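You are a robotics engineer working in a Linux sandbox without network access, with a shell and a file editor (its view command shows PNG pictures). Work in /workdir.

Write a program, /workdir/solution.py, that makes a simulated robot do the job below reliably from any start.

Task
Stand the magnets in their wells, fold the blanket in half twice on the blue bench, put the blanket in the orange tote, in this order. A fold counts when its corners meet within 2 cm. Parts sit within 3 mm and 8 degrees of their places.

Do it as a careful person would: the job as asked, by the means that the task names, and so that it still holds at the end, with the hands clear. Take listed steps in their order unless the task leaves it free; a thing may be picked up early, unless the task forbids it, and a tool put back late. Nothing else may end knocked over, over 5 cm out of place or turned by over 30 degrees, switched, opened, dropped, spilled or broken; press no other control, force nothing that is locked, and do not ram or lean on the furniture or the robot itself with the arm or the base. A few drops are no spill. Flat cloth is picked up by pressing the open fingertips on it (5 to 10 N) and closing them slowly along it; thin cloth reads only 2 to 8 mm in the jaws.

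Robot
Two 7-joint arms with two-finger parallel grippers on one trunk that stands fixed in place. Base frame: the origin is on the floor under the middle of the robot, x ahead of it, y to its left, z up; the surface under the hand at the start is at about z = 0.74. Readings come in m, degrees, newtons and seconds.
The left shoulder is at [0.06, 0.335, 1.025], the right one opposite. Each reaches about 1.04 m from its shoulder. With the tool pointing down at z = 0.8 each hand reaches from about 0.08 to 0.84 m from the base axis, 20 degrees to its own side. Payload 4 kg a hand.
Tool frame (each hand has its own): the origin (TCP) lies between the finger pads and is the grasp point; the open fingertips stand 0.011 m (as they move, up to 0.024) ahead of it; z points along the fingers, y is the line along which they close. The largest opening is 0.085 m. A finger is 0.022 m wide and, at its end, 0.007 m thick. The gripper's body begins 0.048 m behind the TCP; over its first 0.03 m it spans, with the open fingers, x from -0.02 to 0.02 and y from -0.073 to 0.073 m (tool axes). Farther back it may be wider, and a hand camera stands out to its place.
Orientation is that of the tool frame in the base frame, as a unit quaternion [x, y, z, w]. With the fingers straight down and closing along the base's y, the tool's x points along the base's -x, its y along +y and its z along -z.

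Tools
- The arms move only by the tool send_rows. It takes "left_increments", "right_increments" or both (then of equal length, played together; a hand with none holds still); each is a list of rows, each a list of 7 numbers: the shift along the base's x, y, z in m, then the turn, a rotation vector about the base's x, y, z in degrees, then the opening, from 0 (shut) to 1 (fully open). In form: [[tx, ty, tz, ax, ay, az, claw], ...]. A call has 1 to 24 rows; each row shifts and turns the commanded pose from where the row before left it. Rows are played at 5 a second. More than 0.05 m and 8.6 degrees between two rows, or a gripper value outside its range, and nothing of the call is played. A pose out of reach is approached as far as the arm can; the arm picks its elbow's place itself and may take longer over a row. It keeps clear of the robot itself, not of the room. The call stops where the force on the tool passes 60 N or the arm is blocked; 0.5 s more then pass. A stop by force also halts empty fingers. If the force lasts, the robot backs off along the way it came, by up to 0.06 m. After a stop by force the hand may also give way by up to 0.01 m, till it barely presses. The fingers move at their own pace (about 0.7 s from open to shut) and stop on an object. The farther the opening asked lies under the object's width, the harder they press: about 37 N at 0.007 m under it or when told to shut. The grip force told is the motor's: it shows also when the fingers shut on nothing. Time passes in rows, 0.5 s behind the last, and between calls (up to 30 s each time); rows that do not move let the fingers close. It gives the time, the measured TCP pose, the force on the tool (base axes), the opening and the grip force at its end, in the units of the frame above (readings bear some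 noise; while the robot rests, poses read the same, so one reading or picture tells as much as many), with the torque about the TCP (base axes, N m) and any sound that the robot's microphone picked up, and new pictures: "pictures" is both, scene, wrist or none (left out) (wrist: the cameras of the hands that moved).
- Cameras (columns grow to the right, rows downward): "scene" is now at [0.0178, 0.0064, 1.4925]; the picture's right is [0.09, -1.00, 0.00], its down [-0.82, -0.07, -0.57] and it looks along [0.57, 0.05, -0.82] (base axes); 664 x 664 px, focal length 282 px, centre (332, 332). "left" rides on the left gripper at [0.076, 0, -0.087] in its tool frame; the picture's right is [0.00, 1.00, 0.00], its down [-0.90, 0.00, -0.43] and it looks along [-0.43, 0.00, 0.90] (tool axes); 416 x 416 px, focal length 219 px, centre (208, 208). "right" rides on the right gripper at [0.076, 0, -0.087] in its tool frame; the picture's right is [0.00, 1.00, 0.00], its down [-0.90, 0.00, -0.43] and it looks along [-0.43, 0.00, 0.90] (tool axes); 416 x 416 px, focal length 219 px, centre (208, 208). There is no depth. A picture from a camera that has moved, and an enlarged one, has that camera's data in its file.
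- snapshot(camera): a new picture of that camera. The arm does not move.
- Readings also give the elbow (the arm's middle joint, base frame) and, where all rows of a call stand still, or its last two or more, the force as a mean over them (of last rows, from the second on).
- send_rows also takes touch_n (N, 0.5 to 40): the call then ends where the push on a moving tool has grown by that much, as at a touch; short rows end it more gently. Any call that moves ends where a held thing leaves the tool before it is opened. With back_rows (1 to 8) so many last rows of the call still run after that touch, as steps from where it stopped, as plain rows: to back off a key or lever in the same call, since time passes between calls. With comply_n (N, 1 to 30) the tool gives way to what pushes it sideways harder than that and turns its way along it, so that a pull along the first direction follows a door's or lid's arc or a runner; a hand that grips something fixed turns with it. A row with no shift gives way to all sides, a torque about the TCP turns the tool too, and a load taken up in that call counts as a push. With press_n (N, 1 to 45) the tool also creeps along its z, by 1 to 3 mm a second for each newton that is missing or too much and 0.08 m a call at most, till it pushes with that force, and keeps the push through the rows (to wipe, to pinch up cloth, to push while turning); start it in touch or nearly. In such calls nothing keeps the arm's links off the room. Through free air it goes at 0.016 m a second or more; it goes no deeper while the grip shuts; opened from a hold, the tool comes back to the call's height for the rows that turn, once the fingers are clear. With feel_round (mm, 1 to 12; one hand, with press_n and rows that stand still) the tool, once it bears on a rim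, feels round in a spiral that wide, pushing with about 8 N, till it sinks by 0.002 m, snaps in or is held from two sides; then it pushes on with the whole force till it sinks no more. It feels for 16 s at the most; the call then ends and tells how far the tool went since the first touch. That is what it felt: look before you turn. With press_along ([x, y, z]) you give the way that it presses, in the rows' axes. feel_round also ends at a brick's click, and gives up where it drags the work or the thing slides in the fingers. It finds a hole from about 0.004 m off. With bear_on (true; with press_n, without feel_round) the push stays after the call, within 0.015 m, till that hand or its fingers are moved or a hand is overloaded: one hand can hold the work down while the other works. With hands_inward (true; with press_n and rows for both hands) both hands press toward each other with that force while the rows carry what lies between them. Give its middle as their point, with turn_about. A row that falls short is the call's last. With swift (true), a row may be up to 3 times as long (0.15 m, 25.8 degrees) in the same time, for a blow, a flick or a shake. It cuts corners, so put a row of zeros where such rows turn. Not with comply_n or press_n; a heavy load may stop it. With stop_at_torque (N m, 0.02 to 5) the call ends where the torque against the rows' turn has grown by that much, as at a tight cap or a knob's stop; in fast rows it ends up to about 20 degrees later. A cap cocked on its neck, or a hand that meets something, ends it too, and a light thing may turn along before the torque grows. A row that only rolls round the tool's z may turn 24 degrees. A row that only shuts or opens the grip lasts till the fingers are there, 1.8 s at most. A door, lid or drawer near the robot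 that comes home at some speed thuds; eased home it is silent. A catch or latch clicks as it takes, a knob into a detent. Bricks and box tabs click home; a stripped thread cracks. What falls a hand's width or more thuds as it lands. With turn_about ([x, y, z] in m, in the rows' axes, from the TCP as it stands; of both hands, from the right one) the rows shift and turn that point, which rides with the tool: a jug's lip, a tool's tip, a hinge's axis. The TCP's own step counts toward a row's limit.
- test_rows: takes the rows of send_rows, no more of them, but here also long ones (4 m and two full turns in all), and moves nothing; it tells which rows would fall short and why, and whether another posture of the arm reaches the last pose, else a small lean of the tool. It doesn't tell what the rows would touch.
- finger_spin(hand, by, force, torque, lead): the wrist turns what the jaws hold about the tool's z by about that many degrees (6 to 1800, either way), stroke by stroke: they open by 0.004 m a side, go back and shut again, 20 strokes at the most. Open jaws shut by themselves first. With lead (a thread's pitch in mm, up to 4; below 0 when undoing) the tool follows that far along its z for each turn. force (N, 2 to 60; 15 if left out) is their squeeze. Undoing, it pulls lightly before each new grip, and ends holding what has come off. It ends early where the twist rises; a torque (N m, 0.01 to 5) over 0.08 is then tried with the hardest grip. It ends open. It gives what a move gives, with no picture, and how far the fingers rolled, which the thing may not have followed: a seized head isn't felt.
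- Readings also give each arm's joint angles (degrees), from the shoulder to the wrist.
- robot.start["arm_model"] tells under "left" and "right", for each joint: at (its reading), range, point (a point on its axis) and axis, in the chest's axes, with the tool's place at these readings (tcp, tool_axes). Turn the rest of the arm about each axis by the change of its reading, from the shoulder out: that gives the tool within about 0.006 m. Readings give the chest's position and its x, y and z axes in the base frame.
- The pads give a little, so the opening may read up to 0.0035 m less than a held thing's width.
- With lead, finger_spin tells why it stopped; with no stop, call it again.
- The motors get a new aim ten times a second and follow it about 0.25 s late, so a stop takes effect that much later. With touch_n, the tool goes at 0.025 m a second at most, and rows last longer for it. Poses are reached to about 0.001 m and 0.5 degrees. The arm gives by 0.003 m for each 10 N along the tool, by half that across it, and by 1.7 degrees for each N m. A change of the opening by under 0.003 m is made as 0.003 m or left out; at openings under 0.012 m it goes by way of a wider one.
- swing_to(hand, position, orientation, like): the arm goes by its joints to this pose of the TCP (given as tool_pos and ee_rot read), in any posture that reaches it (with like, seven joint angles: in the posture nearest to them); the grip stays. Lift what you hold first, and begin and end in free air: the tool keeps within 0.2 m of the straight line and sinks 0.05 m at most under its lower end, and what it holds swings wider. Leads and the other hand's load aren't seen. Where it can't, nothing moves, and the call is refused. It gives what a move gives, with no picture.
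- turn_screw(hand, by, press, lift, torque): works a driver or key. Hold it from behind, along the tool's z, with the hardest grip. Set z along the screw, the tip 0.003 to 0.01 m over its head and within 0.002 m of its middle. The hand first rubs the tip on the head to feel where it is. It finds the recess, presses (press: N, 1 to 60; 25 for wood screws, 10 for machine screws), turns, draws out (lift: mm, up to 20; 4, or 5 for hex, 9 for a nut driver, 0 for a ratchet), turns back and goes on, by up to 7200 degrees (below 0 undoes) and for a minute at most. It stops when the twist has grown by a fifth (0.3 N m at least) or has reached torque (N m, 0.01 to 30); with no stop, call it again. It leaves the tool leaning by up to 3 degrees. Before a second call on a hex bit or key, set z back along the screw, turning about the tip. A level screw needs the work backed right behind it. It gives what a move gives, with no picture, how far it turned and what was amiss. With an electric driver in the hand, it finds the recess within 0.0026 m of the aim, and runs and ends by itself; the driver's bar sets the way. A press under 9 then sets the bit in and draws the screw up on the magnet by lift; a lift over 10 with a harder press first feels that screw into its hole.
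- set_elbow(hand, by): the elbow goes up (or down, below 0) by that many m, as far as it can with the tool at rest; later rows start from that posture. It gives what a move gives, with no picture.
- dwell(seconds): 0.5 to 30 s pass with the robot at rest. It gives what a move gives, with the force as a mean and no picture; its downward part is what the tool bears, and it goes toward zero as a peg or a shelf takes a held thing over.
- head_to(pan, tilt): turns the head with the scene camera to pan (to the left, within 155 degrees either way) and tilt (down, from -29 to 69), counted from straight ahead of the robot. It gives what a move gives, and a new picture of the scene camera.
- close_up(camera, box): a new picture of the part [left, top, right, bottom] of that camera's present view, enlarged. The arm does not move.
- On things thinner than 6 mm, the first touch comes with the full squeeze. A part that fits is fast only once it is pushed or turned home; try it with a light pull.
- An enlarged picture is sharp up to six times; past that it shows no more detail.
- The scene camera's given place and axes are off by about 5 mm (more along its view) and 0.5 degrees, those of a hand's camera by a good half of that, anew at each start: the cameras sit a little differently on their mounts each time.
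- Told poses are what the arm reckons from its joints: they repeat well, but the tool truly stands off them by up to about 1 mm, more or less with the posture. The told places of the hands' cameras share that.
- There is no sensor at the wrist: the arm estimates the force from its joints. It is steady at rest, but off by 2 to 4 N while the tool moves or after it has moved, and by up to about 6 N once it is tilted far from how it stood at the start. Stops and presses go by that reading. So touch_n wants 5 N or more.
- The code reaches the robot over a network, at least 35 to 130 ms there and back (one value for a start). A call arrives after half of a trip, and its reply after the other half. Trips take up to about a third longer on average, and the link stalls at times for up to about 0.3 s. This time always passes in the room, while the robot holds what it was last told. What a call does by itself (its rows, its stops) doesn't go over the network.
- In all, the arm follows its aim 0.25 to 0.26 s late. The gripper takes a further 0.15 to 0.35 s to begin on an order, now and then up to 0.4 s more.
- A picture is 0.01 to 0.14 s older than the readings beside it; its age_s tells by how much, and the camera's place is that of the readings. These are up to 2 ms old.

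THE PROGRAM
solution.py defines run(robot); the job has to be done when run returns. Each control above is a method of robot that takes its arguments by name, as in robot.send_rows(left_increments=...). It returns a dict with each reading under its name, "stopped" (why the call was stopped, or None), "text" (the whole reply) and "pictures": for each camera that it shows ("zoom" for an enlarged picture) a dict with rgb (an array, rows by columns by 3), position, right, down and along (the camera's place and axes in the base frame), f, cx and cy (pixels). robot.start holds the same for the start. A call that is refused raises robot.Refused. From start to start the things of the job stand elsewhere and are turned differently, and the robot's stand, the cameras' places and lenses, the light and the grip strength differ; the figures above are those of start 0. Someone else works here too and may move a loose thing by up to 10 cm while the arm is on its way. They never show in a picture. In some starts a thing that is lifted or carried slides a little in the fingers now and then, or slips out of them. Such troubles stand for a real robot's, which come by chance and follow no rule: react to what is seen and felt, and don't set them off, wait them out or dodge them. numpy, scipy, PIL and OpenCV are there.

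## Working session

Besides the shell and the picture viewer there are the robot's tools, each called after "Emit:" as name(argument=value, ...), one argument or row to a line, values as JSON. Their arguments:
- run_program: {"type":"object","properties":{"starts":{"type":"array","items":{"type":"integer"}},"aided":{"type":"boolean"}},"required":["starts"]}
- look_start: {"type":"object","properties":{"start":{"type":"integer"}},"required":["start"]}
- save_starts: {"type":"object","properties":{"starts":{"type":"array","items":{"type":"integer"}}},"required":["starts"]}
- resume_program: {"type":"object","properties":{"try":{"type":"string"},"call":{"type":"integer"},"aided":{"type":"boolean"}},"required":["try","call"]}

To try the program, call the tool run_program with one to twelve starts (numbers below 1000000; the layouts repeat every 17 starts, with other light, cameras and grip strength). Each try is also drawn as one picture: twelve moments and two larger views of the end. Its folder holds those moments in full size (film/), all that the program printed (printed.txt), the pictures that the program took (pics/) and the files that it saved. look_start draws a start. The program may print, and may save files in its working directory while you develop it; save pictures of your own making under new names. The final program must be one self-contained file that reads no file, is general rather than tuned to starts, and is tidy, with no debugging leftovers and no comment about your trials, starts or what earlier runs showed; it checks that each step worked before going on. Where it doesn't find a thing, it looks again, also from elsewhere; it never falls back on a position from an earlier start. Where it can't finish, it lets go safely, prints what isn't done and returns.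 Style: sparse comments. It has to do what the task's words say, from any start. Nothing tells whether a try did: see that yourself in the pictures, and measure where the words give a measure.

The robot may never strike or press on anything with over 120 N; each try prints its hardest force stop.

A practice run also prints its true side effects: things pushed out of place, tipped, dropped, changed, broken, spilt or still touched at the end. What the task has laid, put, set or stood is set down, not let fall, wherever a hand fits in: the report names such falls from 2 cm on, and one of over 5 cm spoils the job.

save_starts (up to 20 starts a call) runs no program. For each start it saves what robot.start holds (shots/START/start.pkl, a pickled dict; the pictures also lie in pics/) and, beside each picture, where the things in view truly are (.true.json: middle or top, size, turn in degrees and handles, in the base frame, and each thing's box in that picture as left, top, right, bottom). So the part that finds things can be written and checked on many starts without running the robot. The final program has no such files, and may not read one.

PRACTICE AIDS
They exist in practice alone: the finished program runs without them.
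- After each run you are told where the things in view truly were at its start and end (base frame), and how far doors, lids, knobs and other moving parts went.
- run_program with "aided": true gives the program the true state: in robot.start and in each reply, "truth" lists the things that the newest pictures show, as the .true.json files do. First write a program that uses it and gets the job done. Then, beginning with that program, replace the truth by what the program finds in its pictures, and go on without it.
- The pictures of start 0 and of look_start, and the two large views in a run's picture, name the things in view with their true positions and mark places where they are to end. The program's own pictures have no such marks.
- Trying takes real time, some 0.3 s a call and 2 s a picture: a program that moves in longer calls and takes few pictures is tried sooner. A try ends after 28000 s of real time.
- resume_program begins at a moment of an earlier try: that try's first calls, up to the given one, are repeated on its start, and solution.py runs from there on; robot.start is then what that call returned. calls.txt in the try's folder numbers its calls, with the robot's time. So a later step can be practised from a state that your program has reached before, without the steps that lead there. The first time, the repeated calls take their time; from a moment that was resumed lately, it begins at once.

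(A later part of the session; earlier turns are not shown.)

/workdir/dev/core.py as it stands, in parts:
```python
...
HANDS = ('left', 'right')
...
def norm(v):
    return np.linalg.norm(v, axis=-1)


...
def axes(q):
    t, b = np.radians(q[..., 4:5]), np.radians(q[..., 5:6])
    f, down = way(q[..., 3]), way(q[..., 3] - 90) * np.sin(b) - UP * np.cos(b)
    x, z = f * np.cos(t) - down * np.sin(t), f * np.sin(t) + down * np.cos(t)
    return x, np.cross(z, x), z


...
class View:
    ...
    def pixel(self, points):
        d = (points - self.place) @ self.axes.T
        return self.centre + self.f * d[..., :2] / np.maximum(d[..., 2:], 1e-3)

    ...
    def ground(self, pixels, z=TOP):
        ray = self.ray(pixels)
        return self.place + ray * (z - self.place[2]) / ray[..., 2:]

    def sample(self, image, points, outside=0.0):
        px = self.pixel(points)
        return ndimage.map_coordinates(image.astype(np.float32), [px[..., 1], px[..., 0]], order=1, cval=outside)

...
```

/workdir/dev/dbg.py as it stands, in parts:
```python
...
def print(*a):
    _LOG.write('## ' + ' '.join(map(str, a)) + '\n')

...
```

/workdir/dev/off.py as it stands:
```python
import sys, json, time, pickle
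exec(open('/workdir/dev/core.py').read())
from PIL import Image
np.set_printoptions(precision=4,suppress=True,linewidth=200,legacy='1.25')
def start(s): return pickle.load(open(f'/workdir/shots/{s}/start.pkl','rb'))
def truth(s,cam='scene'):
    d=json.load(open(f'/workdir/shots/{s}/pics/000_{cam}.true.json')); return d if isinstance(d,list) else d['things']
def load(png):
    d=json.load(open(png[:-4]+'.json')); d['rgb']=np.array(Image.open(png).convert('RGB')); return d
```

```bash
cd /workdir; sed -n 310,600p dev/cloth.py; cat dev/chk_plan.py; cat dev/t9.py
```

```text
        arms, holder = self.arms, OTHER[taker]
        for _ in range(5):
            view = arms.look(taker)
            rows, columns = np.nonzero(self.hanging_mask(view))
            rise = 0.14
            if len(rows) > 50:
                rays = view.ray(np.c_[columns, rows])
                rise = (rays[:, 2] / norm(rays[:, :2])).min() * norm((self.axis - view.place)[:2])
            if abs(rise) < 0.012:
                return view
            arms.go(holder, moved(arms.pose(holder), -rise * UP), rest=2)
            self.check_hold(holder)
        raise Setback('the hanging blanket is not in view')

    def lowest_end(self, taker):
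        """The lowest end of the hanging blanket, carved out of two views from the side."""
        arms = self.arms
        front = pose(at(self.axis, CATCH_Z), self.take_heading[taker], CATCH_TILT)
        _, y, z = axes(front)
        first, second = (moved(front, -0.17 * z + SIDE[taker] * s * y) for s in (-0.06, 0.06))
        if norm(arms.tip(taker) - first[:3]) < 0.2:
            arms.go(taker, first)
        else:
            arms.swing(taker, first)
        views = [self.level_with_eye(taker), arms.view_from(taker, second)]
        ticks = np.arange(-0.13, 0.131, 0.004)
        levels = views[0].place[2] + np.arange(-0.03, 0.06, 0.003)
        cells = at(self.axis, 0) + np.stack(np.meshgrid(ticks, ticks, levels), -1).reshape(-1, 3)
        for view in views:
            cells = cells[view.sample(self.hanging_mask(view), cells) > 0.5]
        if len(cells) < 30:
            raise Setback('the hanging blanket is not in view')
        low = np.sort(cells[:, 2])[2]
        end = cells[cells[:, 2] < low + 0.005].mean(0)
        for rise in (0.01, 0.02):
            layer = cells[(abs(cells[:, 2] - low - rise) < 0.004) & (norm((cells - end)[:, :2]) < 0.03)]
            end = layer.mean(0) if len(layer) else end
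        return at(end, low)

    def catch_lowest(self, taker):
        """Takes the lowest end with the free hand; gives the length that hung."""
        arms = self.arms
        for attempt in range(3):
            end = self.lowest_end(taker)
            print('end', end)
            q = pose(end + (0.022 + 0.008 * attempt) * UP, self.take_heading[taker], CATCH_TILT)
            z = axes(q)[2]
            arms.go(taker, moved(q, -0.08 * z), moved(q, (0.025 + 0.012 * attempt) * z), step=0.03)
            arms.grip([taker], 0)
            if arms.holds(taker):
                return arms.tip(OTHER[taker])[2] - end[2]
            arms.grip([taker], STROKE)
            arms.go(taker, moved(q, -0.12 * z))
        raise Setback('could not catch the hanging end')

    def level(self, taker, width):
        """Brings the two held ends to the same height, side by side."""
        arms, holder = self.arms, OTHER[taker]
        f = Frame(self.axis, heading(self.bench.ahead) + np.arange(-45.0, 46, 15))
        cost = sum(easiest(h, f(0, SIDE[h] * width / 2, 0.5), None, 55, (0, 90))[1] for h in HANDS)
        f = Frame(self.axis, f.az[(cost + ((f.az - self.flaps.az) / 100) ** 2).argmin()])
        near = {h: easiest(h, f(0, SIDE[h] * min(width / 2, 0.14), 0.5), None, 55, (0, 90))[0] for h in HANDS}
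        arms.go(holder, near[holder])
        arms.swing(taker, near[taker])
        if not arms.at_ease(holder):
            arms.swing(holder, near[holder])
        self.carry(f, width, [(0, 0.5, 55)])

    def leave_to(self, holder):
        """The other hand lets go and gets out of the way."""
        arms, hand = self.arms, OTHER[holder]
        arms.grip([hand], STROKE)
        q = arms.pose(hand)
        arms.go(hand, moved(q, -0.05 * axes(q)[2]), moved(q, -0.05 * axes(q)[2] + 0.08 * way(q[3] + SIDE[hand] * 90)))

    def hold_diagonal(self, holder):
        """Hand over hand, by the lowest end, until two opposite corners are held."""
        for _ in range(5):
            taker = OTHER[holder]
            self.hoist(holder)
            length = self.catch_lowest(taker)
            print('length', length)
            self.level(taker, length - 0.02 if length > DIAGONAL - 0.15 else min(length - 0.06, 0.34))
            if length > DIAGONAL - 0.15 and self.stretch(DIAGONAL + 0.02) > DIAGONAL - 0.075:
                print('span', self.span())
                return
            self.leave_to(taker)
            holder = taker
        raise Setback('found no two opposite corners')

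    def take_flap(self):
        """Lays the two free corners on the bench and changes one hand over to the one next to the other hand."""
        arms, f, keeper = self.arms, self.flaps, self.keeper
        picker = OTHER[keeper]
        self.carry(f, self.span() - 0.01, [(0.3, 0.27, 45), (0.27, 0.21, 40), (0.15, 0.15, 30), (0, 0.05, 25)],
                   step=0.035)
        arms.grip([picker], STROKE)
        q = arms.pose(picker)
        arms.go(picker, moved(q, 0.12 * UP))
        if not arms.at_ease(picker):
            arms.swing(picker, self.rest_pose(picker))
        for _ in range(3):
            outline = self.survey(picker, f(0.16, SIDE[keeper] * 0.02), 0.25, 0.25)
            tip, inward, square = outline.corner(way(f.az + SIDE[keeper] * 25))
            print('flap', tip, inward, square, norm((tip - arms.tip(keeper))[:2]))
            if not square or norm((tip - arms.tip(keeper))[:2]) > SHORT + 0.01:
                break
            q = easiest(picker, at(tip + 0.024 * inward, TOP), heading(-inward), 15, swing=15)[0]
            if self.pinch({picker: q}):
                return True
        return False

    def hold_short_edge(self, holder):
        arms = self.arms
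        for _ in range(4):
            self.hold_diagonal(holder)
            holder = self.keeper
            if self.take_flap():
                arms.glide({h: [moved(arms.pose(h), 0.12 * UP)] for h in HANDS})
                self.carry(self.stage, SHORT - 0.12, [(0.1, 0.53, 55)])
                span = self.stretch(SHORT + 0.02)
                print('edge', span)
                if SHORT - 0.095 < span < SHORT:
                    return
                holder = OTHER[holder]
                self.leave_to(holder)
            else:
                arms.claw[OTHER[holder]] = 1.0
                arms.go(OTHER[holder], self.rest_pose(OTHER[holder]))
        raise Setback('could not get hold of a short edge')

    # Looking at the flat blanket

    def reach(self, goals):
        """Takes empty hands to their poses, by way of their rests if they are in each other's way."""
        arms = self.arms
        for h in HANDS:
            arms.claw[h] = 1.0
        goals = {h: goals.get(h, self.rest_pose(h)) for h in HANDS}
        cramped = [h for h in HANDS if not arms.at_ease(h)]
        direct = arms.room(arms.route({h: [goals[h]] for h in HANDS}))
        if cramped or direct.min() < min(0.04, direct[0] - 0.005, direct[-1] - 0.005):
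            for h in sorted(HANDS, key=lambda h: -arms.room(arms.route({h: [self.rest_pose(h)]})).min()):
                (arms.swing if h in cramped else arms.go)(h, self.rest_pose(h))
        pictures = arms.glide({h: [goals[h]] for h in HANDS}, pictures='wrist')['pictures']
        return {h: View(pictures[h]) if h in pictures else arms.look(h) for h in HANDS}

    def inspect(self, centre, height):
        """The outline from above, by the hand that gets there more easily."""
        hand = min(HANDS, key=lambda h: easiest(h, at(centre, TOP + height), tilts=(0, 70))[1])
        view = self.reach({hand: self.eye(hand, centre - 0.05 * way(outward(hand, centre)), height)})[hand]
        return Outline(view, self.bench, centre)

    def corners(self, outlines, f, ends=(1, -1)):
        """The corners on each hand's side, at the given ends of the piece, and whether all lie flat."""
        found = {h: [outlines[h].corner(way(f.az + SIDE[h] * (90 - 45 * e))) for e in ends] for h in HANDS}
        print('corners', [(c[0][:2], c[2]) for h in HANDS for c in found[h]])
        return {h: at([c[0] for c in found[h]], TOP) for h in HANDS}, all(c[2] for h in HANDS for c in found[h])

    # Folding

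    def lay_hem(self):
        """Draws the hanging blanket out on the bench, away from the robot, and lets go."""
        arms, f, width, hang = self.arms, self.stage, self.span() - 0.008, LONG - 0.035
        self.carry(f, width, [(-0.06, hang + 0.03, 40)], f.az, step=0.035, rest=2)
        self.carry(f, width, [(0.07, hang - 0.055, 40), (hang - 0.05, 0.07, 35), (hang - 0.005, 0.03, 35)], f.az, step=0.03)
        arms.grip(HANDS, JAWS)
        arms.glide({h: [moved(arms.pose(h), 0.03 * UP), moved(arms.pose(h), 0.12 * UP - 0.08 * f.ahead)] for h in HANDS})
        return f

    def pinch_hem(self, edge):
        """Takes the two near corners of a flat short edge."""
        for _ in range(3):
            spots = {h: edge(0, SIDE[h] * SHORT / 2) for h in HANDS}
            views = self.reach({h: self.eye(h, spots[h], 0.12, edge.az) for h in HANDS})
            corners, flat = self.corners({h: Outline(views[h], self.bench, spots[h], 0.14) for h in HANDS}, edge, [-1])
            edge = line(corners['left'][0], corners['right'][0])
            grips = {h: easiest(h, corners[h][0] + HEM * edge.ahead - SIDE[h] * BITE * edge.left, edge.az, 20, (10, 40))[0]
                     for h in HANDS}
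            if self.pinch(grips, outer={h: SIDE[h] * edge.left for h in HANDS}):
                return edge.shifted(HEM), grips
            self.arms.grip(HANDS, JAWS)
        raise Setback('could not pinch the corners')

    def lay(self, start, grips, length, width, outlook):
        """Lifts what the hands have pinched and draws it out flat at a good place; gives that place and the way."""
        f, sign, over_edge = self.plan_laying(start, grips, length, width, outlook)
        self.follow(self.track(start, grips, f, sign, length, over_edge))
        return f, sign

    def follow(self, track):
        track = [self.pair(options)[0] for options in track]
        for part, step, rest in ((track[:4], 0.04, 3), (track[4:], 0.028, 0)):
            self.arms.glide({h: [p[h] for p in part] for h in HANDS}, step=step, rest=rest)
            self.check_hold()

    def smooth_off(self, f):
        """Opens the fingers along the bench, as they were shut, and strokes the corners outward."""
        arms, opening = self.arms, 0.04
        share = np.r_[0, 0, 0, np.linspace(0.3, 1, 6), np.ones(7)]
        rows = {}
        for h in HANDS:
            out = SIDE[h] * f.left
            steps = np.diff(np.r_[0, share])[:, None] * opening / 2 * out
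            steps[-6:-1] += 0.004 * (0.5 * out - f.ahead)
            rows[h] = np.c_[steps, np.zeros_like(steps), share * opening / STROKE]
            arms.claw[h] = opening / STROKE
        arms.play(rows, press_n=5, press_along=[0, 0, -1])
        arms.glide({h: [moved(arms.pose(h), 0.08 * UP)] for h in HANDS}, step=0.025)

    def sweep_off(self, hands, ahead):
        """Opens the fingers a little and brushes the gathered cloth down ahead of them."""
        arms = self.arms
        arms.grip(hands, 0.026)
        steps = (0.008 * UP, 0.008 * UP + 0.035 * ahead, 0.08 * UP + 0.04 * ahead)
        arms.glide({h: [moved(arms.pose(h), d) for d in steps] for h in hands}, step=0.02)

    def spread(self):
        """From a held short edge to a blanket that lies flat."""
        edge, grips = self.pinch_hem(self.lay_hem())
        f, _ = self.lay(edge, grips, LONG, SHORT, lambda g: 2 * self.astride(g, SHORT)[1])
        self.smooth_off(f)
        return f

    def fold(self, f, corners, length, trust, outlook):
        """Lifts the piece by its crease, so that the halves hang together, and lays it down again."""
        f, width = crease(corners, trust)
        hover = {h: moved(q, (0.6 * length - 0.1) * UP) for h, q in self.astride(f, width)[0].items()}
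        views = self.reach(hover)
        corners, flat = self.corners({h: Outline(views[h], self.bench, f.origin) for h in HANDS}, f)
        f, width = crease(corners, trust)
        print('crease', f.origin, f.az, width)
        grips = self.astride(f, width)[0]
        if not self.pinch(grips, STROKE):
            raise Setback('could not pinch the crease')
        f, sign = self.lay(f, grips, length / 2, width, outlook)
        self.sweep_off(HANDS, sign * f.ahead)
        return f, sign

    def measure(self, f, length, width):
        """The corners of the piece, which must lie flat and be of the given size."""
        outline = self.inspect(f.origin, 0.1 + 0.45 * max(length, width))
        corners, flat = self.corners({h: outline for h in HANDS}, f)
        print('size', [norm(corners[h][0] - corners[h][1]) for h in HANDS], norm(corners['left'] - corners['right']), outline.area / length / width)
        return corners

    def fold_twice(self, f):
        corners = self.measure(f, LONG, SHORT)
        f, sign = self.fold(f, corners, LONG, {h: 1 for h in HANDS}, lambda g: 2 * self.across(g).min(0))
        turn = (90, -90)[self.across(f).argmin()]
        hinge = -sign * turn // 90
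        f = Frame(f.origin, f.az + turn)
        corners = self.measure(f, SHORT, LONG / 2)
        f, _ = self.fold(f, corners, SHORT, {h: 0.4 if SIDE[h] == hinge else 1 for h in HANDS},
                         lambda g: 2 * self.astride(g, LONG / 2)[1])
        corners = self.measure(f, SHORT / 2, LONG / 2)
        return crease(corners, {h: 1 for h in HANDS})[0], hinge

    # Into the tote

    def put_away(self, hinge):
        """Takes the packet by both ends of its closed side, which lies ahead in the given frame, and draws it over the rim."""
        bench, length = self.bench, SHORT / 2
        start, out = hinge.shifted(-GATHER), hinge.ahead
        if abs(wrap(start.az - heading(bench.ahead))) > 100:
            start = Frame(start.origin, start.az + 180)
        start = Frame(start.origin, heading(bench.ahead) + wrap(start.az - heading(bench.ahead)))
        plans = []
        for turn in (90, -90):
            places = bench.origin + np.arange(0.01, 0.05, 0.008)[:, None] * bench.ahead + 0.01 * bench.left + 0.008 * UP
            f = Frame(places, np.full(len(places), heading(bench.ahead) + turn))
            grips, cost = self.pair({h: choices(h, start(0, SIDE[h] * (LONG / 4 - INSET)), start.az - turn, 10, (-20, 40))
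                                     for h in HANDS})
            cost = cost + self.effort(self.track(start, grips, f, -turn // 90, length, False))
            cost = cost + 10 * norm(places - places.mean(0))
            plans.append((cost.min(), grips, f[cost.argmin()], -turn // 90))
        print('put', [(p[0], p[2].origin, p[2].az) for p in plans])
        _, grips, f, sign = min(plans, key=lambda plan: plan[0])
        track = self.track(start, grips, f, sign, length, False)
        if self.arms is None: return grips, track
        self.reach({h: moved(q, 0.06 * UP) for h, q in grips.items()})
        if not self.pinch(grips, outer={h: out for h in HANDS}):
            raise Setback('could not pinch the packet')
        self.follow(track)
        self.sweep_off(HANDS, -bench.left)
import sys, json, time, pickle
src=''.join(open('/workdir/dev/'+f).read() for f in ('core.py','bench_truth.py','cloth.py'))
exec(src)
np.set_printoptions(precision=2,suppress=True,linewidth=200,legacy='1.25')
def show(tr):
    for h in HANDS: print('      ',h[0],' '.join('%.2f(%d,%d,%d)'%(norm(joints(h,p[h])[0]-SHOULDER[h]),wrap(p[h][3]-outward(h,joints(h,p[h])[0])),p[h][4],p[h][5]) for p in tr))
    print('       clr',np.array([clearance(p) for p in tr]))
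for s in map(int,sys.argv[1:] or [0,2,3,4,5,1,7,9,14,15]):
    T={t['name']:t for t in (lambda d: d if isinstance(d,list) else d['things'])(json.load(open(f'/workdir/shots/{s}/pics/000_scene.true.json')))}
    bench=Bench(T['tote']); t=time.time()
    print('=====',s)
    b=Blanket(None,bench)
    uv=lambda p: np.array([(p-bench.origin)@bench.ahead,(p-bench.origin)@bench.left])
    H=heading(bench.ahead)
    def lay(name,e,gr,L,W,out):
        f,sign,oe=b.plan_laying(e,gr,L,W,out)
        print('  ',name,uv(f.origin),f.az-H,sign,oe,'%.1fs'%(time.time()-t)); show([gr]+[b.pair(o)[0] for o in b.track(e,gr,f,sign,L,oe)])
        return f,sign
    e=b.stage.shifted(HEM)
    gr={h: easiest(h, e(0,SIDE[h]*(SHORT/2-BITE)), e.az, 20, (10, 40))[0] for h in HANDS}
    print('  stage',uv(b.stage.origin),b.stage.az-H)
    f,_=lay('sheet',e,gr,LONG,SHORT,lambda g: 2 * b.astride(g, SHORT)[1])
    g,sign=lay('fold1',f,b.astride(f,SHORT)[0],LONG/2,SHORT,lambda f: 2*b.across(f).min(0))
    turn=(90,-90)[b.across(g).argmin()]; hinge=-sign*turn//90
    k=Frame(g.origin,g.az+turn)
    g,sign=lay('fold2',k,b.astride(k,LONG/2)[0],SHORT/2,LONG/2,lambda g: 2 * b.astride(g, LONG / 2)[1])
    gr,tr=b.put_away(Frame(g(sign*SHORT/4),g.az+90-90*sign)); show([gr]+[b.pair(o)[0] for o in tr])

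def run(robot):
    robot = Spy(robot)
    try:
        arms = Arms(robot)
        arms.look('scene')
        bench = Bench(dict(centre=[0.52,-0.265,0.756], yaw=-90))
        b = Blanket.__new__(Blanket); b.arms, b.bench = arms, bench
        O = dict(opening=0.05, inset=0.028, aim=0.0, tilts=(0, 25))
        O.update(KKK); print(O)
        mm = lambda x: np.round(1000 * np.array(x)).astype(int).tolist()
        def state(name):
            c = robot.corners(); print(name, mm(c - c.mean(0)), 'worst', mm(max(norm(p - q) for p in c for q in c)), [arms.gap(h) for h in HANDS], robot.truth['blanket']['top_z'])
        f = line(np.array([0.557, 0.088, TOP]), np.array([0.373, 0.082, TOP])).shifted(O['aim'])
        grips = {h: pose(f(0, SIDE[h] * (0.116 - O['inset'])), f.az + 90, t) for h, t in zip(HANDS, O['tilts'])}
        b.pinch(grips, O['opening'])
        print('gaps', [arms.gap(h) for h in HANDS])
        g, sign = b.lay(f, grips, SHORT / 2, LONG / 2, lambda g: 5 * norm(g.origin - [0.43, 0.1, TOP]))
        state('LAID')
        b.sweep_off(HANDS, sign * g.ahead)
        state('FREE')
        arms.look('left'); arms.look('right')
        b.measure(g, SHORT / 2, LONG / 2)
    except Exception:
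        print(_tb.format_exc())
        arms.look('scene')
```

```bash
cd /workdir; python3 dev/mont.py v/a.png 3 560 shots/0/pics/000_scene.png shots/4/pics/000_scene.png shots/9/pics/000_scene.png shots/1/pics/000_scene.png shots/7/pics/000_scene.png shots/14/pics/000_scene.png; cat shots/0/pics/000_scene.true.json | head -c 3500; ls runs/003_start0/pics; cat dev/mont.py
```

```text
{"time_s": 0.0, "things": [{"name": "magnet", "centre": [0.465, -0.28, 0.757], "size": [0.032, 0.032, 0.035], "yaw": -68.0, "tilt": 0, "foot_top_z": [0.74, 0.775], "box": [435, 354, 448, 367]}, {"name": "magnet", "centre": [0.524, -0.27, 0.757], "size": [0.032, 0.032, 0.035], "yaw": -90.0, "tilt": 0, "foot_top_z": [0.74, 0.775], "box": [430, 337, 441, 350]}, {"name": "magnet", "centre": [0.585, -0.275, 0.757], "size": [0.032, 0.032, 0.035], "yaw": -85.0, "tilt": 0, "foot_top_z": [0.74, 0.775], "box": [429, 322, 440, 334]}, {"name": "magnet", "centre": [0.642, -0.289, 0.757], "size": [0.032, 0.032, 0.035], "yaw": -78.0, "tilt": 0, "foot_top_z": [0.74, 0.775], "box": [431, 308, 442, 321]}, {"name": "magnet", "centre": [0.853, -0.202, 0.757], "size": [0.032, 0.032, 0.035], "yaw": 141.0, "tilt": 0, "foot_top_z": [0.74, 0.775], "box": [402, 264, 411, 275]}, {"name": "blanket", "centre": [0.613, 0.373, 0.76], "corners": [[0.459, 0.332, 0.747], [0.474, 0.28, 0.757], [0.742, 0.34, 0.741], [0.73, 0.472, 0.753]], "top_z": 0.797, "own_corners": [[0.459, 0.328, 0.741], [0.58, 0.3, 0.741], [0.656, 0.43, 0.741], [0.667, 0.32, 0.741]], "lies_open": 0.25, "box": [216, 274, 268, 350]}, {"name": "orange tote", "top": [0.647, -0.115, 0.744], "size": [0.224, 0.289], "yaw": -90.0}, {"name": "small wire spool", "centre": [0.55, -0.478, 0.769], "size": [0.1, 0.1, 0.058], "yaw": -90.0, "tilt": 0, "foot_top_z": [0.74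, 0.798], "box": [484, 323, 524, 357]}, {"name": "spool washer", "centre": [0.66, -0.435, 0.745], "size": [0.036, 0.036, 0.01], "yaw": -90.0, "tilt": 0, "foot_top_z": [0.74, 0.75], "box": [473, 310, 486, 320]}, {"name": "tote", "centre": [0.62, -0.115, 0.756], "size": [0.232, 0.35, 0.032], "yaw": -90.0, "tilt": 0, "foot_top_z": [0.74, 0.772], "box": [348, 275, 427, 366]}, {"name": "brake disc", "centre": [0.66, -0.51, 0.745], "size": [0.044, 0.044, 0.01], "yaw": -90.0, "tilt": 0, "foot_top_z": [0.74, 0.75], "box": [495, 310, 510, 322]}, {"name": "brake spring", "centre": [0.71, -0.575, 0.75], "size": [0.018, 0.017, 0.02], "yaw": -90.0, "tilt": 0, "foot_top_z": [0.74, 0.76], "box": [514, 302, 523, 309]}]}000_left.json
000_left.png
000_right.json
000_right.png
000_scene.json
000_scene.png
001_left.json
001_left.png
001_right.json
001_right.png
001_scene.json
001_scene.png
002_zoom.json
002_zoom.png
003_zoom.json
003_zoom.png
004_right.json
004_right.png
005_right.json
005_right.png
006_right.json
006_right.png
008_right.json
008_right.png
009_right.json
009_right.png
010_right.json
010_right.png
012_right.json
012_right.png
013_right.json
013_right.png
014_left.json
014_left.png
016_left.json
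016_left.png
017_left.json
017_left.png
019_left.json
019_left.png
019_scene.json
019_scene.png
020_left.json
020_left.png
020_right.json
020_right.png
020_scene.json
020_scene.png
022_right.json
022_right.png
import sys
from PIL import Image, ImageDraw
def mont(files, out, cols=4, size=480):
    rows=(len(files)+cols-1)//cols
    W=Image.new('RGB',(cols*size,rows*size))
    for i,f in enumerate(files):
        im=Image.open(f).convert('RGB'); im.thumbnail((size,size)) if max(im.size)>size else None
        k=size/max(im.size); im=im.resize((int(im.size[0]*k),int(im.size[1]*k)),Image.LANCZOS)
        ImageDraw.Draw(im).text((4,4),f.split('/')[-1],fill='red')
        W.paste(im,((i%cols)*size,(i//cols)*size))
    W.save(out)
if __name__=='__main__':
    mont(sys.argv[4:],sys.argv[1],int(sys.argv[2]),int(sys.argv[3]))
```

View /workdir/v/a.png

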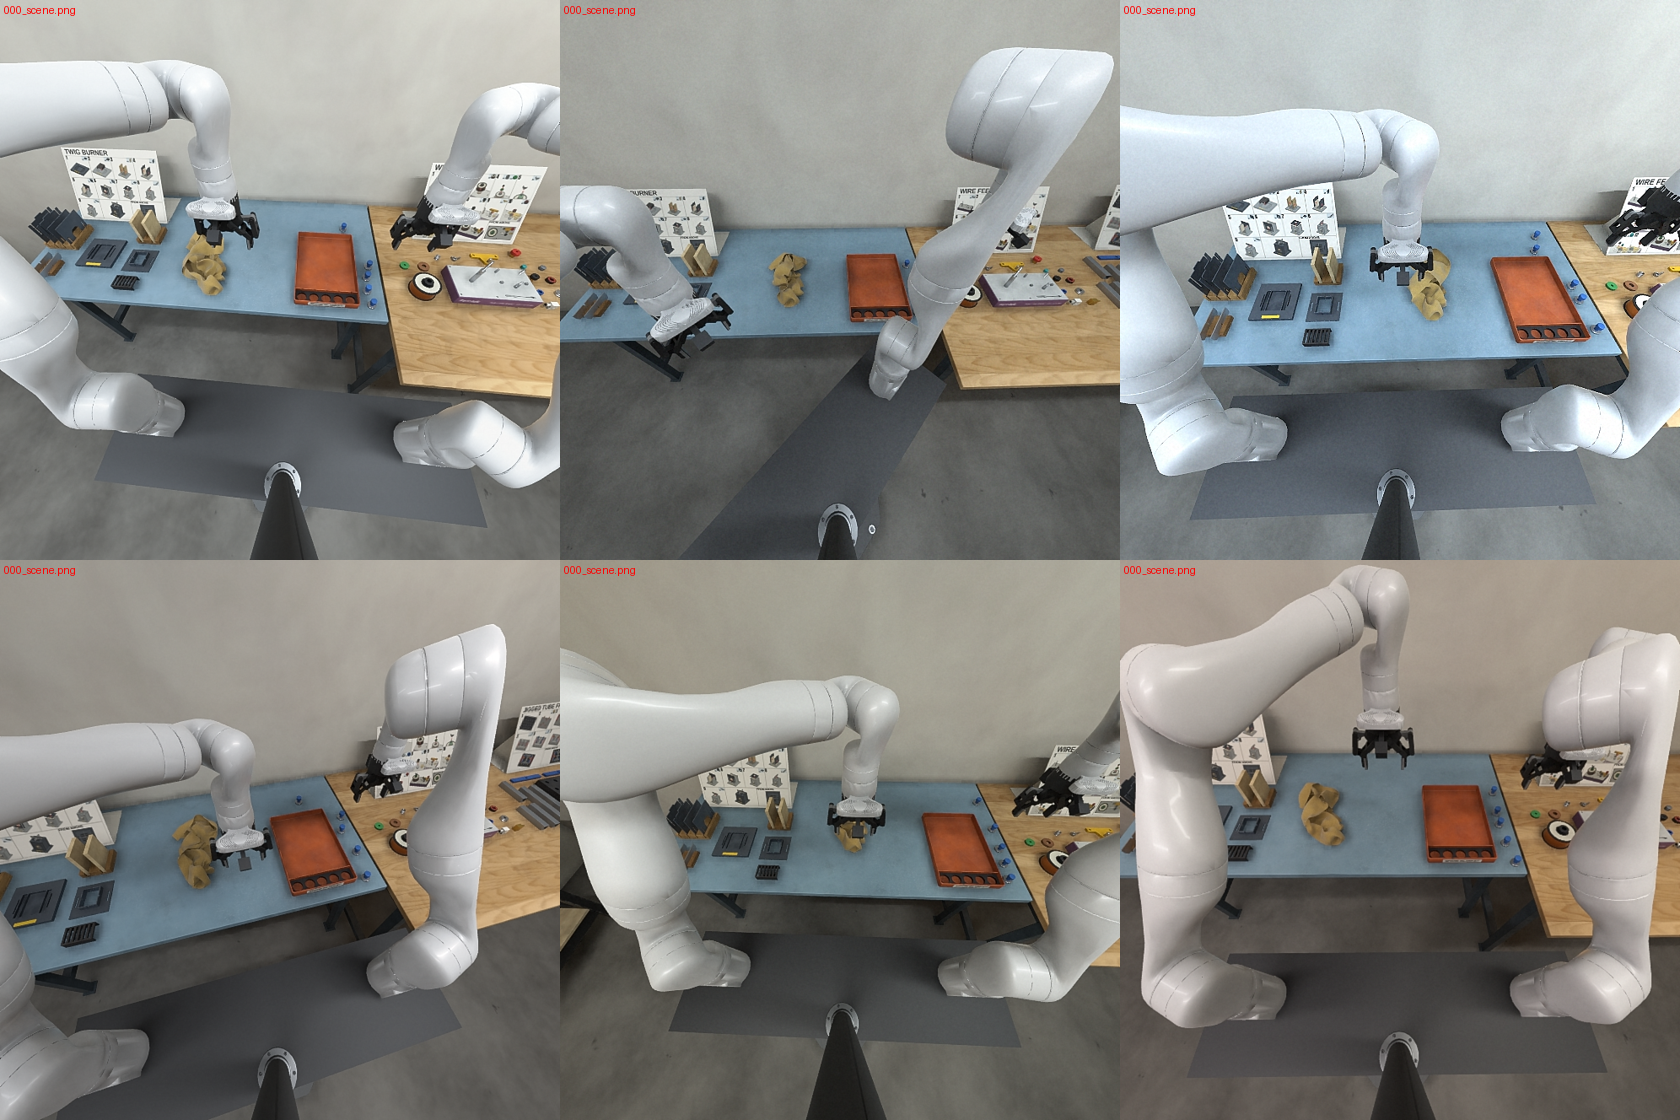

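```bash
cd /workdir; P=runs/003_start0/pics; python3 dev/mont.py v/a.png 4 416 $P/004_right.png $P/005_right.png $P/006_right.png $P/008_right.png $P/009_right.png $P/010_right.png $P/012_right.png $P/013_right.png $P/020_right.png $P/022_right.png $P/000_left.png $P/000_right.png; cat dev/e3.py | head -60; cat runs/003_start0/calls.txt | cut -c1-200
```

```text
def run(robot):
    b = Bot(robot)
    c = b.corners()
    tote = b.tr['tote']
    U = way(tote['yaw'] + 90); V = np.cross(UP, U); O = at(tote['centre'], 0.74)
    B = lambda u, v, z=0.74: at(O + u * U + v * V, z)
    mid = B(-0.02, 0.42)
    h = min(HANDS, key=lambda h: np.linalg.norm(SH[h] - mid))
    o = other(h)
    sg = 1 if h == 'left' else -1
    po = at(SH[o] + 0.5 * unit(at(O + (0.8 if o == 'left' else -0.05) * V - SH[o], 0)), 1.0)
    Ro = natural(o, po, 30)
    b.swing(o, po, Ro)
    p = c[0] + 0.015 * U
    R = natural(h, at(p, 0.74), 20)
    b.swing(h, at(p, 0.9), R)
    b.pinch(h, p, R, 0.5)
    def hang_trail(h, S, E, L=0.5):
        top = at(S, 0.77 + L)
        p = b.tip(h)
        b.path(**{h: [(at(p, 0.9), None), (top, natural(h, top, 45))]}, hold=2, pictures='scene')
        b.show()
        b.path(**{h: [(at(E, 0.77), natural(h, at(E, 0.77), 25))]}, step=0.03, pictures='scene')
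        b.show()
    def look(h, p, z=1.05):
        R = natural(h, at(p, z), 25)
        q = at(p, z) - 0.05 * unit(at(p - SH[h], 0))
        b.path(**{h: [(b.tip(h) + 0.08 * UP, None), (q, R)]}, pictures='wrist', claw={h: 1}, step=0.048)
    S, E = B(-0.05, 0.42 - sg * 0.22), B(-0.05, 0.42 + sg * 0.24)
    hang_trail(h, S, E, 0.46)
    b.path(**{h: [(None, None)]}, claw={h: 0.6}, hold=1)
    look(h, (S + E) / 2)
    b.show()
    c = b.corners()
    k = int(np.argmax(c @ unit(S - E)))
    p = c[k] + 0.02 * unit(E - S)
    b.pinch(h, p, natural(h, at(p, 0.74), 20), 0.4, pictures='wrist')
    hang_trail(h, S, E, 0.54)
    look(o, S + 0.1 * unit(E - S), 1.0)
    c = b.corners()
    p = c[(k + 2) % 4] + 0.02 * unit(E - S)
    b.pinch(o, p, natural(o, at(p, 0.74), 20), 0.4, pictures='wrist')
    b.show()
    d = np.linalg.norm(b.tip(h) - b.tip(o))
    M = B(-0.05, 0.42, 1.08)
    def both(M, d, **k):
        P = {h: M + sg * V * d / 2, o: M - sg * V * d / 2}
        b.path(**{x: [(P[x], natural(x, P[x], 30))] for x in HANDS}, **k)
        b.show()
    both(M, d - 0.02, pictures='scene', hold=2)
    for i in range(3):
        both(M, d + 0.02 * i, hold=2, pictures='scene' if i == 2 else 'none')
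        if abs(np.dot(np.subtract(b.last[h + '_ft_force'], b.last[o + '_ft_force']), V)) > 14: break
    d = np.linalg.norm(b.tip(h) - b.tip(o)) - 0.01
    both(B(0.08, 0.42, 1.02), d)
    both(B(-0.19, 0.42, 0.77), d, pictures='both', step=0.03)
1 2.9 s send_rows
2 3.1 s close_up
3 3.2 s close_up
4 5.0 s send_rows
5 6.4 s send_rows
6 8.4 s send_rows
7 10.4 s send_rows
8 12.1 s send_rows
9 15.2 s send_rows
10 16.7 s send_rows
11 17.9 s send_rows
12 20.5 s send_rows
13 23.0 s send_rows
14 32.6 s send_rows
15 34.6 s send_rows
16 37.4 s send_rows
17 40.0 s dwell
18 40.1 s snapshot
```

View /workdir/v/a.png

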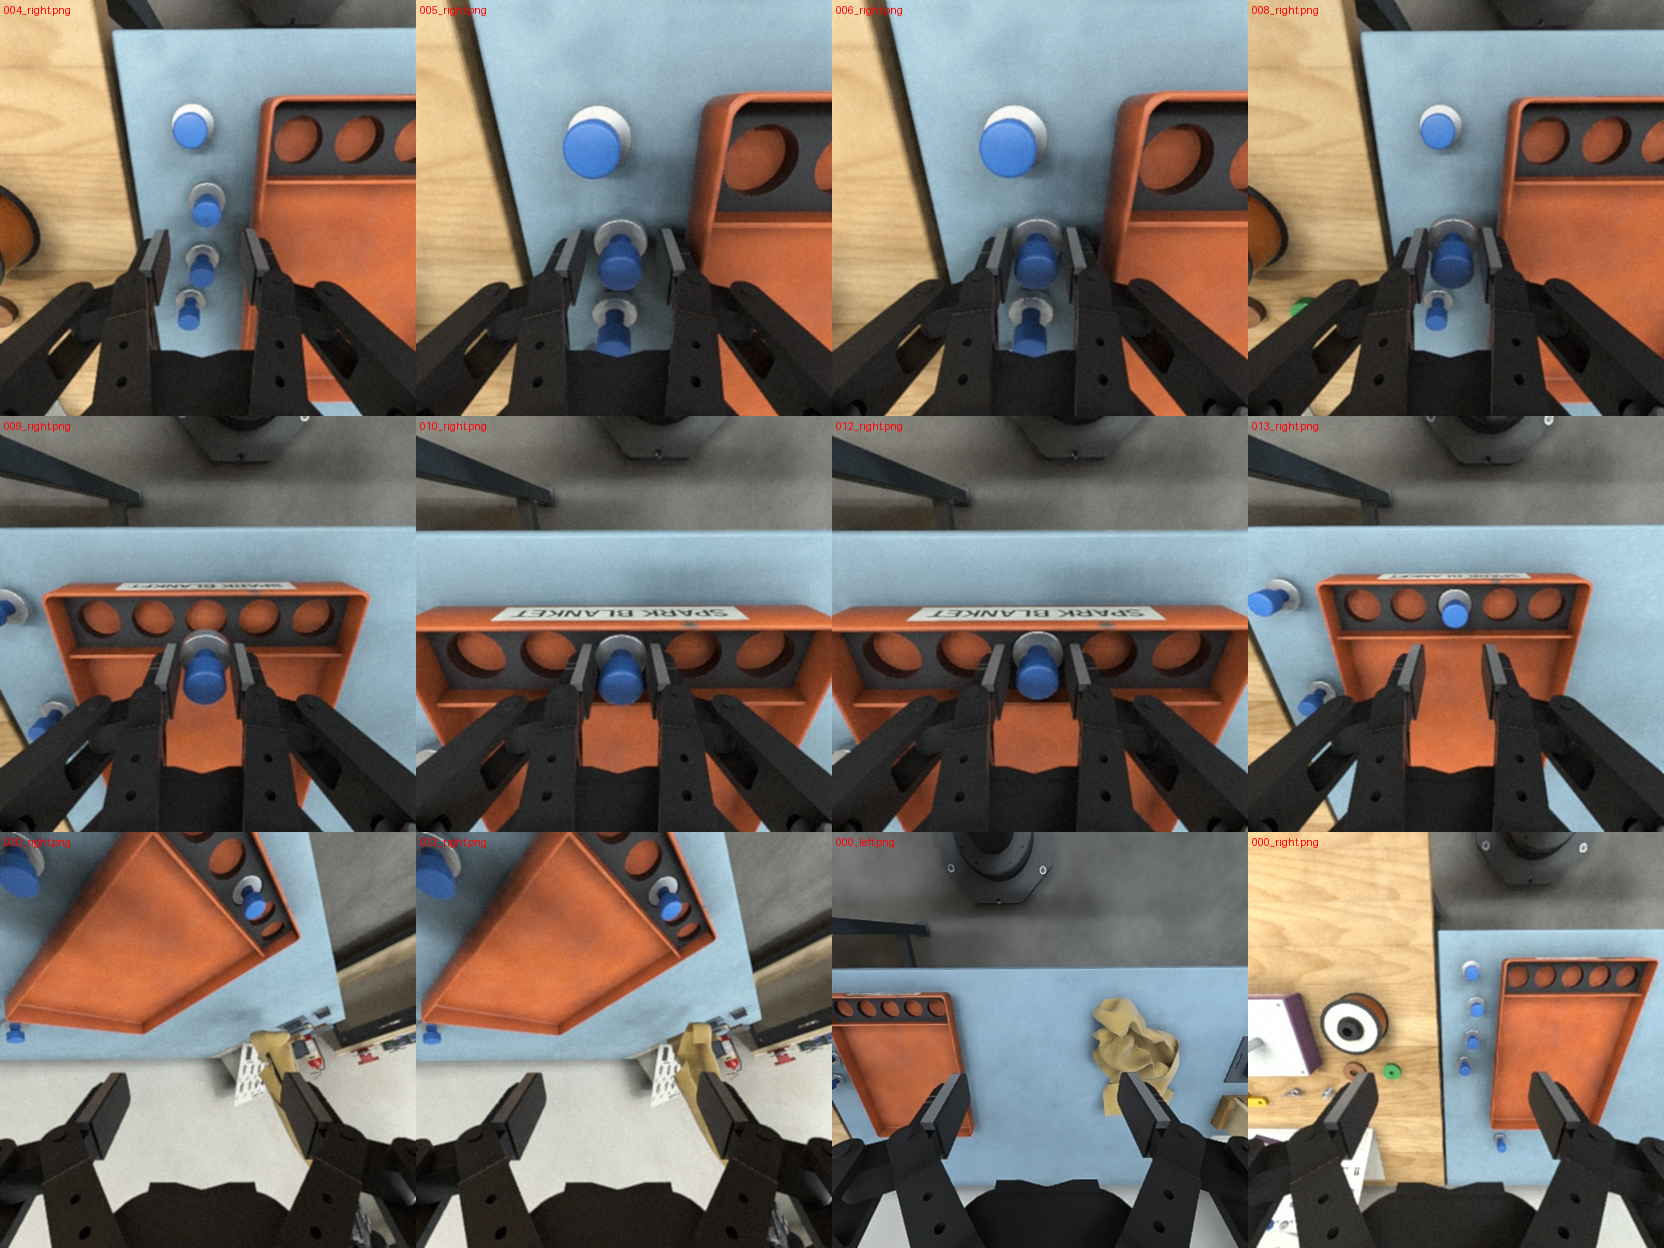

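```bash
cd /workdir; cat > /tmp/m.py <<'E'
exec(open('/workdir/dev/off.py').read())
P='runs/003_start0/pics/'
def topdown(v,c,z,r=0.13,cell=0.0003):
    t=np.arange(-r,r,cell); t2=np.arange(-0.04,0.04,cell)
    cells=np.stack([c[0]-t2[:,None]+0*t, c[1]-t[None,:]+0*t2[:,None], np.full((len(t2),len(t)),z)],-1)
    return np.stack([v.sample(v.rgb[...,i],cells) for i in range(3)],-1).astype(np.uint8)
rows=[]
for f in ('009','010','013'):
    v=View(load(P+f+'_right.png')); print(f,v.place,v.axes[2],v.f)
    rows.append(np.hstack([topdown(v,[0.4745,-0.115],z) for z in (0.744,0.756)]))
v=View(load(P+'000_right.png')); print(v.place)
rows.append(np.hstack([topdown(v,[0.4745,-0.115],z) for z in (0.744,0.756)]))
Image.fromarray(np.vstack(rows)).save('v/a.png')
E
python3 /tmp/m.py
```

```text
009 [ 0.3991 -0.1159  0.915 ] [ 0.4251  0.0029 -0.9051] 218.9
010 [ 0.3984 -0.1158  0.8632] [ 0.426   0.0023 -0.9047] 218.9
013 [ 0.399  -0.1163  0.9462] [ 0.4275  0.0029 -0.9041] 218.9
[ 0.4111 -0.3065  1.1148]
```

View /workdir/v/a.png

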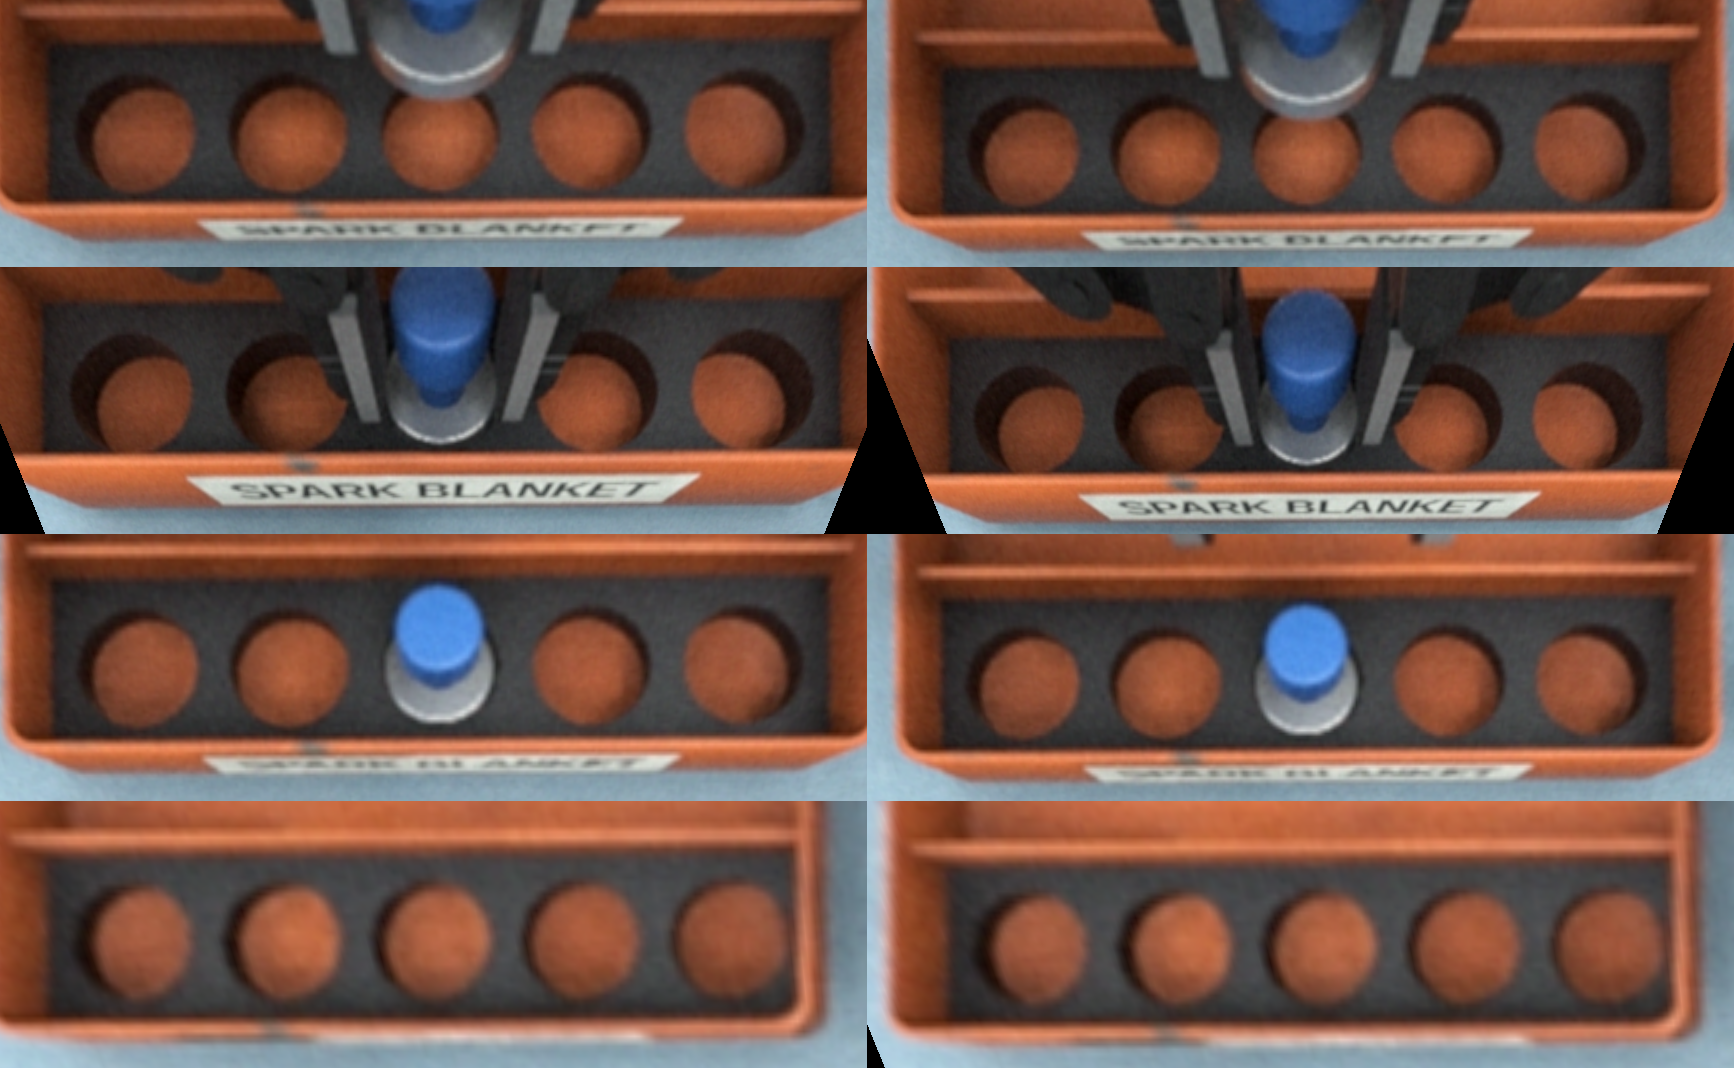

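```bash
cd /workdir; cat > /tmp/c.py <<'E'
exec(open('/workdir/dev/off.py').read())
def mount_error(view, tcp, turn, gap, full=False):
    pads = tcp + turn.apply([[x, s * gap / 2, z] for s in (-1, 1) for x, z in ((0.011, 0.011), (-0.011, 0.011), (-0.011, -0.02))])
    px = view.pixel(pads).reshape(2, 3, 2)
    rows = np.arange(int(px[0, 0, 1]) + 14, int(px[0, 1, 1]) + 26)
    bright = view.rgb.astype(float).sum(-1)
    edges = []
    for (column, _), s in zip(px[:, 1], (-1, 1)):
        columns = int(column) + s * np.arange(-14, 28)
        strip = bright[rows[:, None], columns]
        light = strip[:, :4].mean(1)
        level = (light + np.percentile(strip, 15, axis=1)) / 2
        i = np.maximum((strip < level[:, None]).argmax(1), 1)
        a, b = (np.take_along_axis(strip, (i + k)[:, None], 1)[:, 0] for k in (-1, 0))
        edges.append(columns[i] - s * (level - b) / np.maximum(a - b, 1))
    def misfit(shift):
        px = view.pixel(pads - shift @ view.axes).reshape(2, 3, 2)
        return np.concatenate([np.interp(rows, p[:, 1], p[:, 0]) - e for p, e in zip(px, edges)])
    fit = optimize.least_squares(misfit, np.zeros(3), x_scale=0.001, loss='cauchy', f_scale=0.5)
    return fit.x, np.percentile(abs(fit.fun),[50,90])
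def knobs(v):
    m=(v.g<0.78*v.b)&(v.r<0.62*v.b)&(v.b>50)
    lab,n=ndimage.label(m)
    return [v.ground(np.array(c[::-1]),0.767) for i,c in enumerate(ndimage.center_of_mass(m,lab,range(1,n+1))) if (lab==i+1).sum()>40]
A=[]
for s in range(17):
    S=start(s)
    for h in HANDS:
        v=View(S['pictures'][h]); x,r=mount_error(v,np.array(S[h+'_tool_pos']),Rotation.from_quat(S[h+'_ee_rot']),S[h+'_finger_gap'])
        T=[t['centre'] for t in truth(s,h) if t['name']=='magnet']
        out=''
        if T:
            T=np.array(T)
            for k in (0,1):
                if k: v.place=v.place+x@v.axes
                e=[(p-T[norm((T-p)[:,:2]).argmin()])[:2] for p in knobs(v) if norm((T-p)[:,:2]).min()<0.015]
                if e: out+=' %s'%(1000*np.median(e,0)).round(1)
        print(s,h,(1000*x).round(1),r.round(2),out)
        if r[1]<0.6: A.append(x)
print(len(A),1000*np.mean(A,0),1000*np.std(A,0))
E
python3 /tmp/c.py
```

```text
0 left [-2.6  2.2 -3.3] [0.35 8.3 ] 
0 right [ 1.7  2.6 -0.9] [0.18 0.59]  [-2.2 -1.1] [0.7 0.8]
1 left [-0.2 -1.1 -7.7] [0.65 8.85] 
1 right [ 0.3  2.4 -3.4] [ 0.22 13.73]  [-1.8 -0.5] [ 0.2 -0.2]
2 left [ 0.7  1.8 -0.3] [0.23 5.67] 
2 right [-1.6  0.8  2.6] [0.12 0.5 ]  [0.7 0.5] [ 1.5 -1. ]
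3 left [ 2.1  0.5 -0.1] [0.11 0.46] 
3 right [-1.5 -0.8  1. ] [0.11 0.54]  [1.  2.3] [-0.1  0.9]
4 left [ 0.3 -1.7 -3.8] [ 0.31 23.27] 
4 right [-2.5  0.6 -3.5] [0.21 3.43]  [2.6 3.7] [2.3 1.5]
5 left [-2.4  2.7  0.1] [0.63 9.63]  [-6.9  5.8] [-2.3  2.1]
5 right [ 1.1 -1.  -2.3] [0.16 1.05]  [ 1.6 -1.8] [-0.6 -0.4]
6 left [ 1.9 -3.   0.8] [0.17 0.46]  [-1.3  3.7] [-6.2  8.3]
6 right [ 1.7 -0.5  3. ] [0.17 0.51]  [ 0.1 -0.1] [-0.1  1.5]
7 left [-3.1  1.6  1.1] [0.11 0.55] 
7 right [ -2.6  -2.5 -16. ] [0.31 9.65]  [-2.4 -2.3] [-6.6 -8.1]
8 left [ 1.5  5.  -0.4] [ 0.25 20.68] 
8 right [ 0.9 -3.4  2. ] [0.21 0.76]  [ 2.2 -1.6] [-2.7 -1. ]
9 left [-0.2  0.8  4.1] [0.23 0.77] 
9 right [-2.7  0.7  3.7] [0.09 0.48]  [-0.6  1.5] [ 0.5 -1.1]
10 left [ 0.3  1.8 -2.9] [0.24 0.62]  [-5.1  6.8] [-1.9  3.3]
10 right [ 0.7 -0.9  6.1] [0.2  0.59]  [3. 3.] [1.7 3.1]
11 left [ -2.  -10.1  -5.3] [ 0.79 16.07] 
11 right [-1.   1.6 -1.2] [0.12 0.48]  [-3.1  1.5] [-1.2  0.2]
12 left [-3.2  3.  -0.2] [0.16 0.55]  [-6.5  8.4] [-3.2  3.9]
12 right [ 2.4  2.9 -1.8] [0.28 0.91]  [-1.8 -2.4] [1.3 0.3]
13 left [-3.7  0.9 -5.3] [0.2  1.05]  [-2.1  6.2]
13 right [-1.1 -0.1  3.4] [0.21 0.53]  [-0.1  1.6] [0.1 0.5]
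14 left [-0.3  1.6 -4.8] [0.09 0.39]  [-5.  9.] [-2.5  3.4]
14 right [ 1.2 -1.4 -5.5] [0.12 0.43]  [ 2.6 -0.6] [1.4 0.8]
15 left [ 0.7 -2.  -1. ] [0.14 0.55] 
15 right [1.2 0.1 1.3] [ 0.19 61.76]  [-1.1 -1.7] [-1.3 -0.3]
16 left [-0.7  1.7 -2.7] [ 0.69 13.83] 
16 right [ 1.6  1.7 -2.4] [0.25 4.55]  [-1.1 -0.6] [-0.3  2.2]
15 [-0.2818  0.2494  0.5391] [1.8105 1.6489 2.9766]
```

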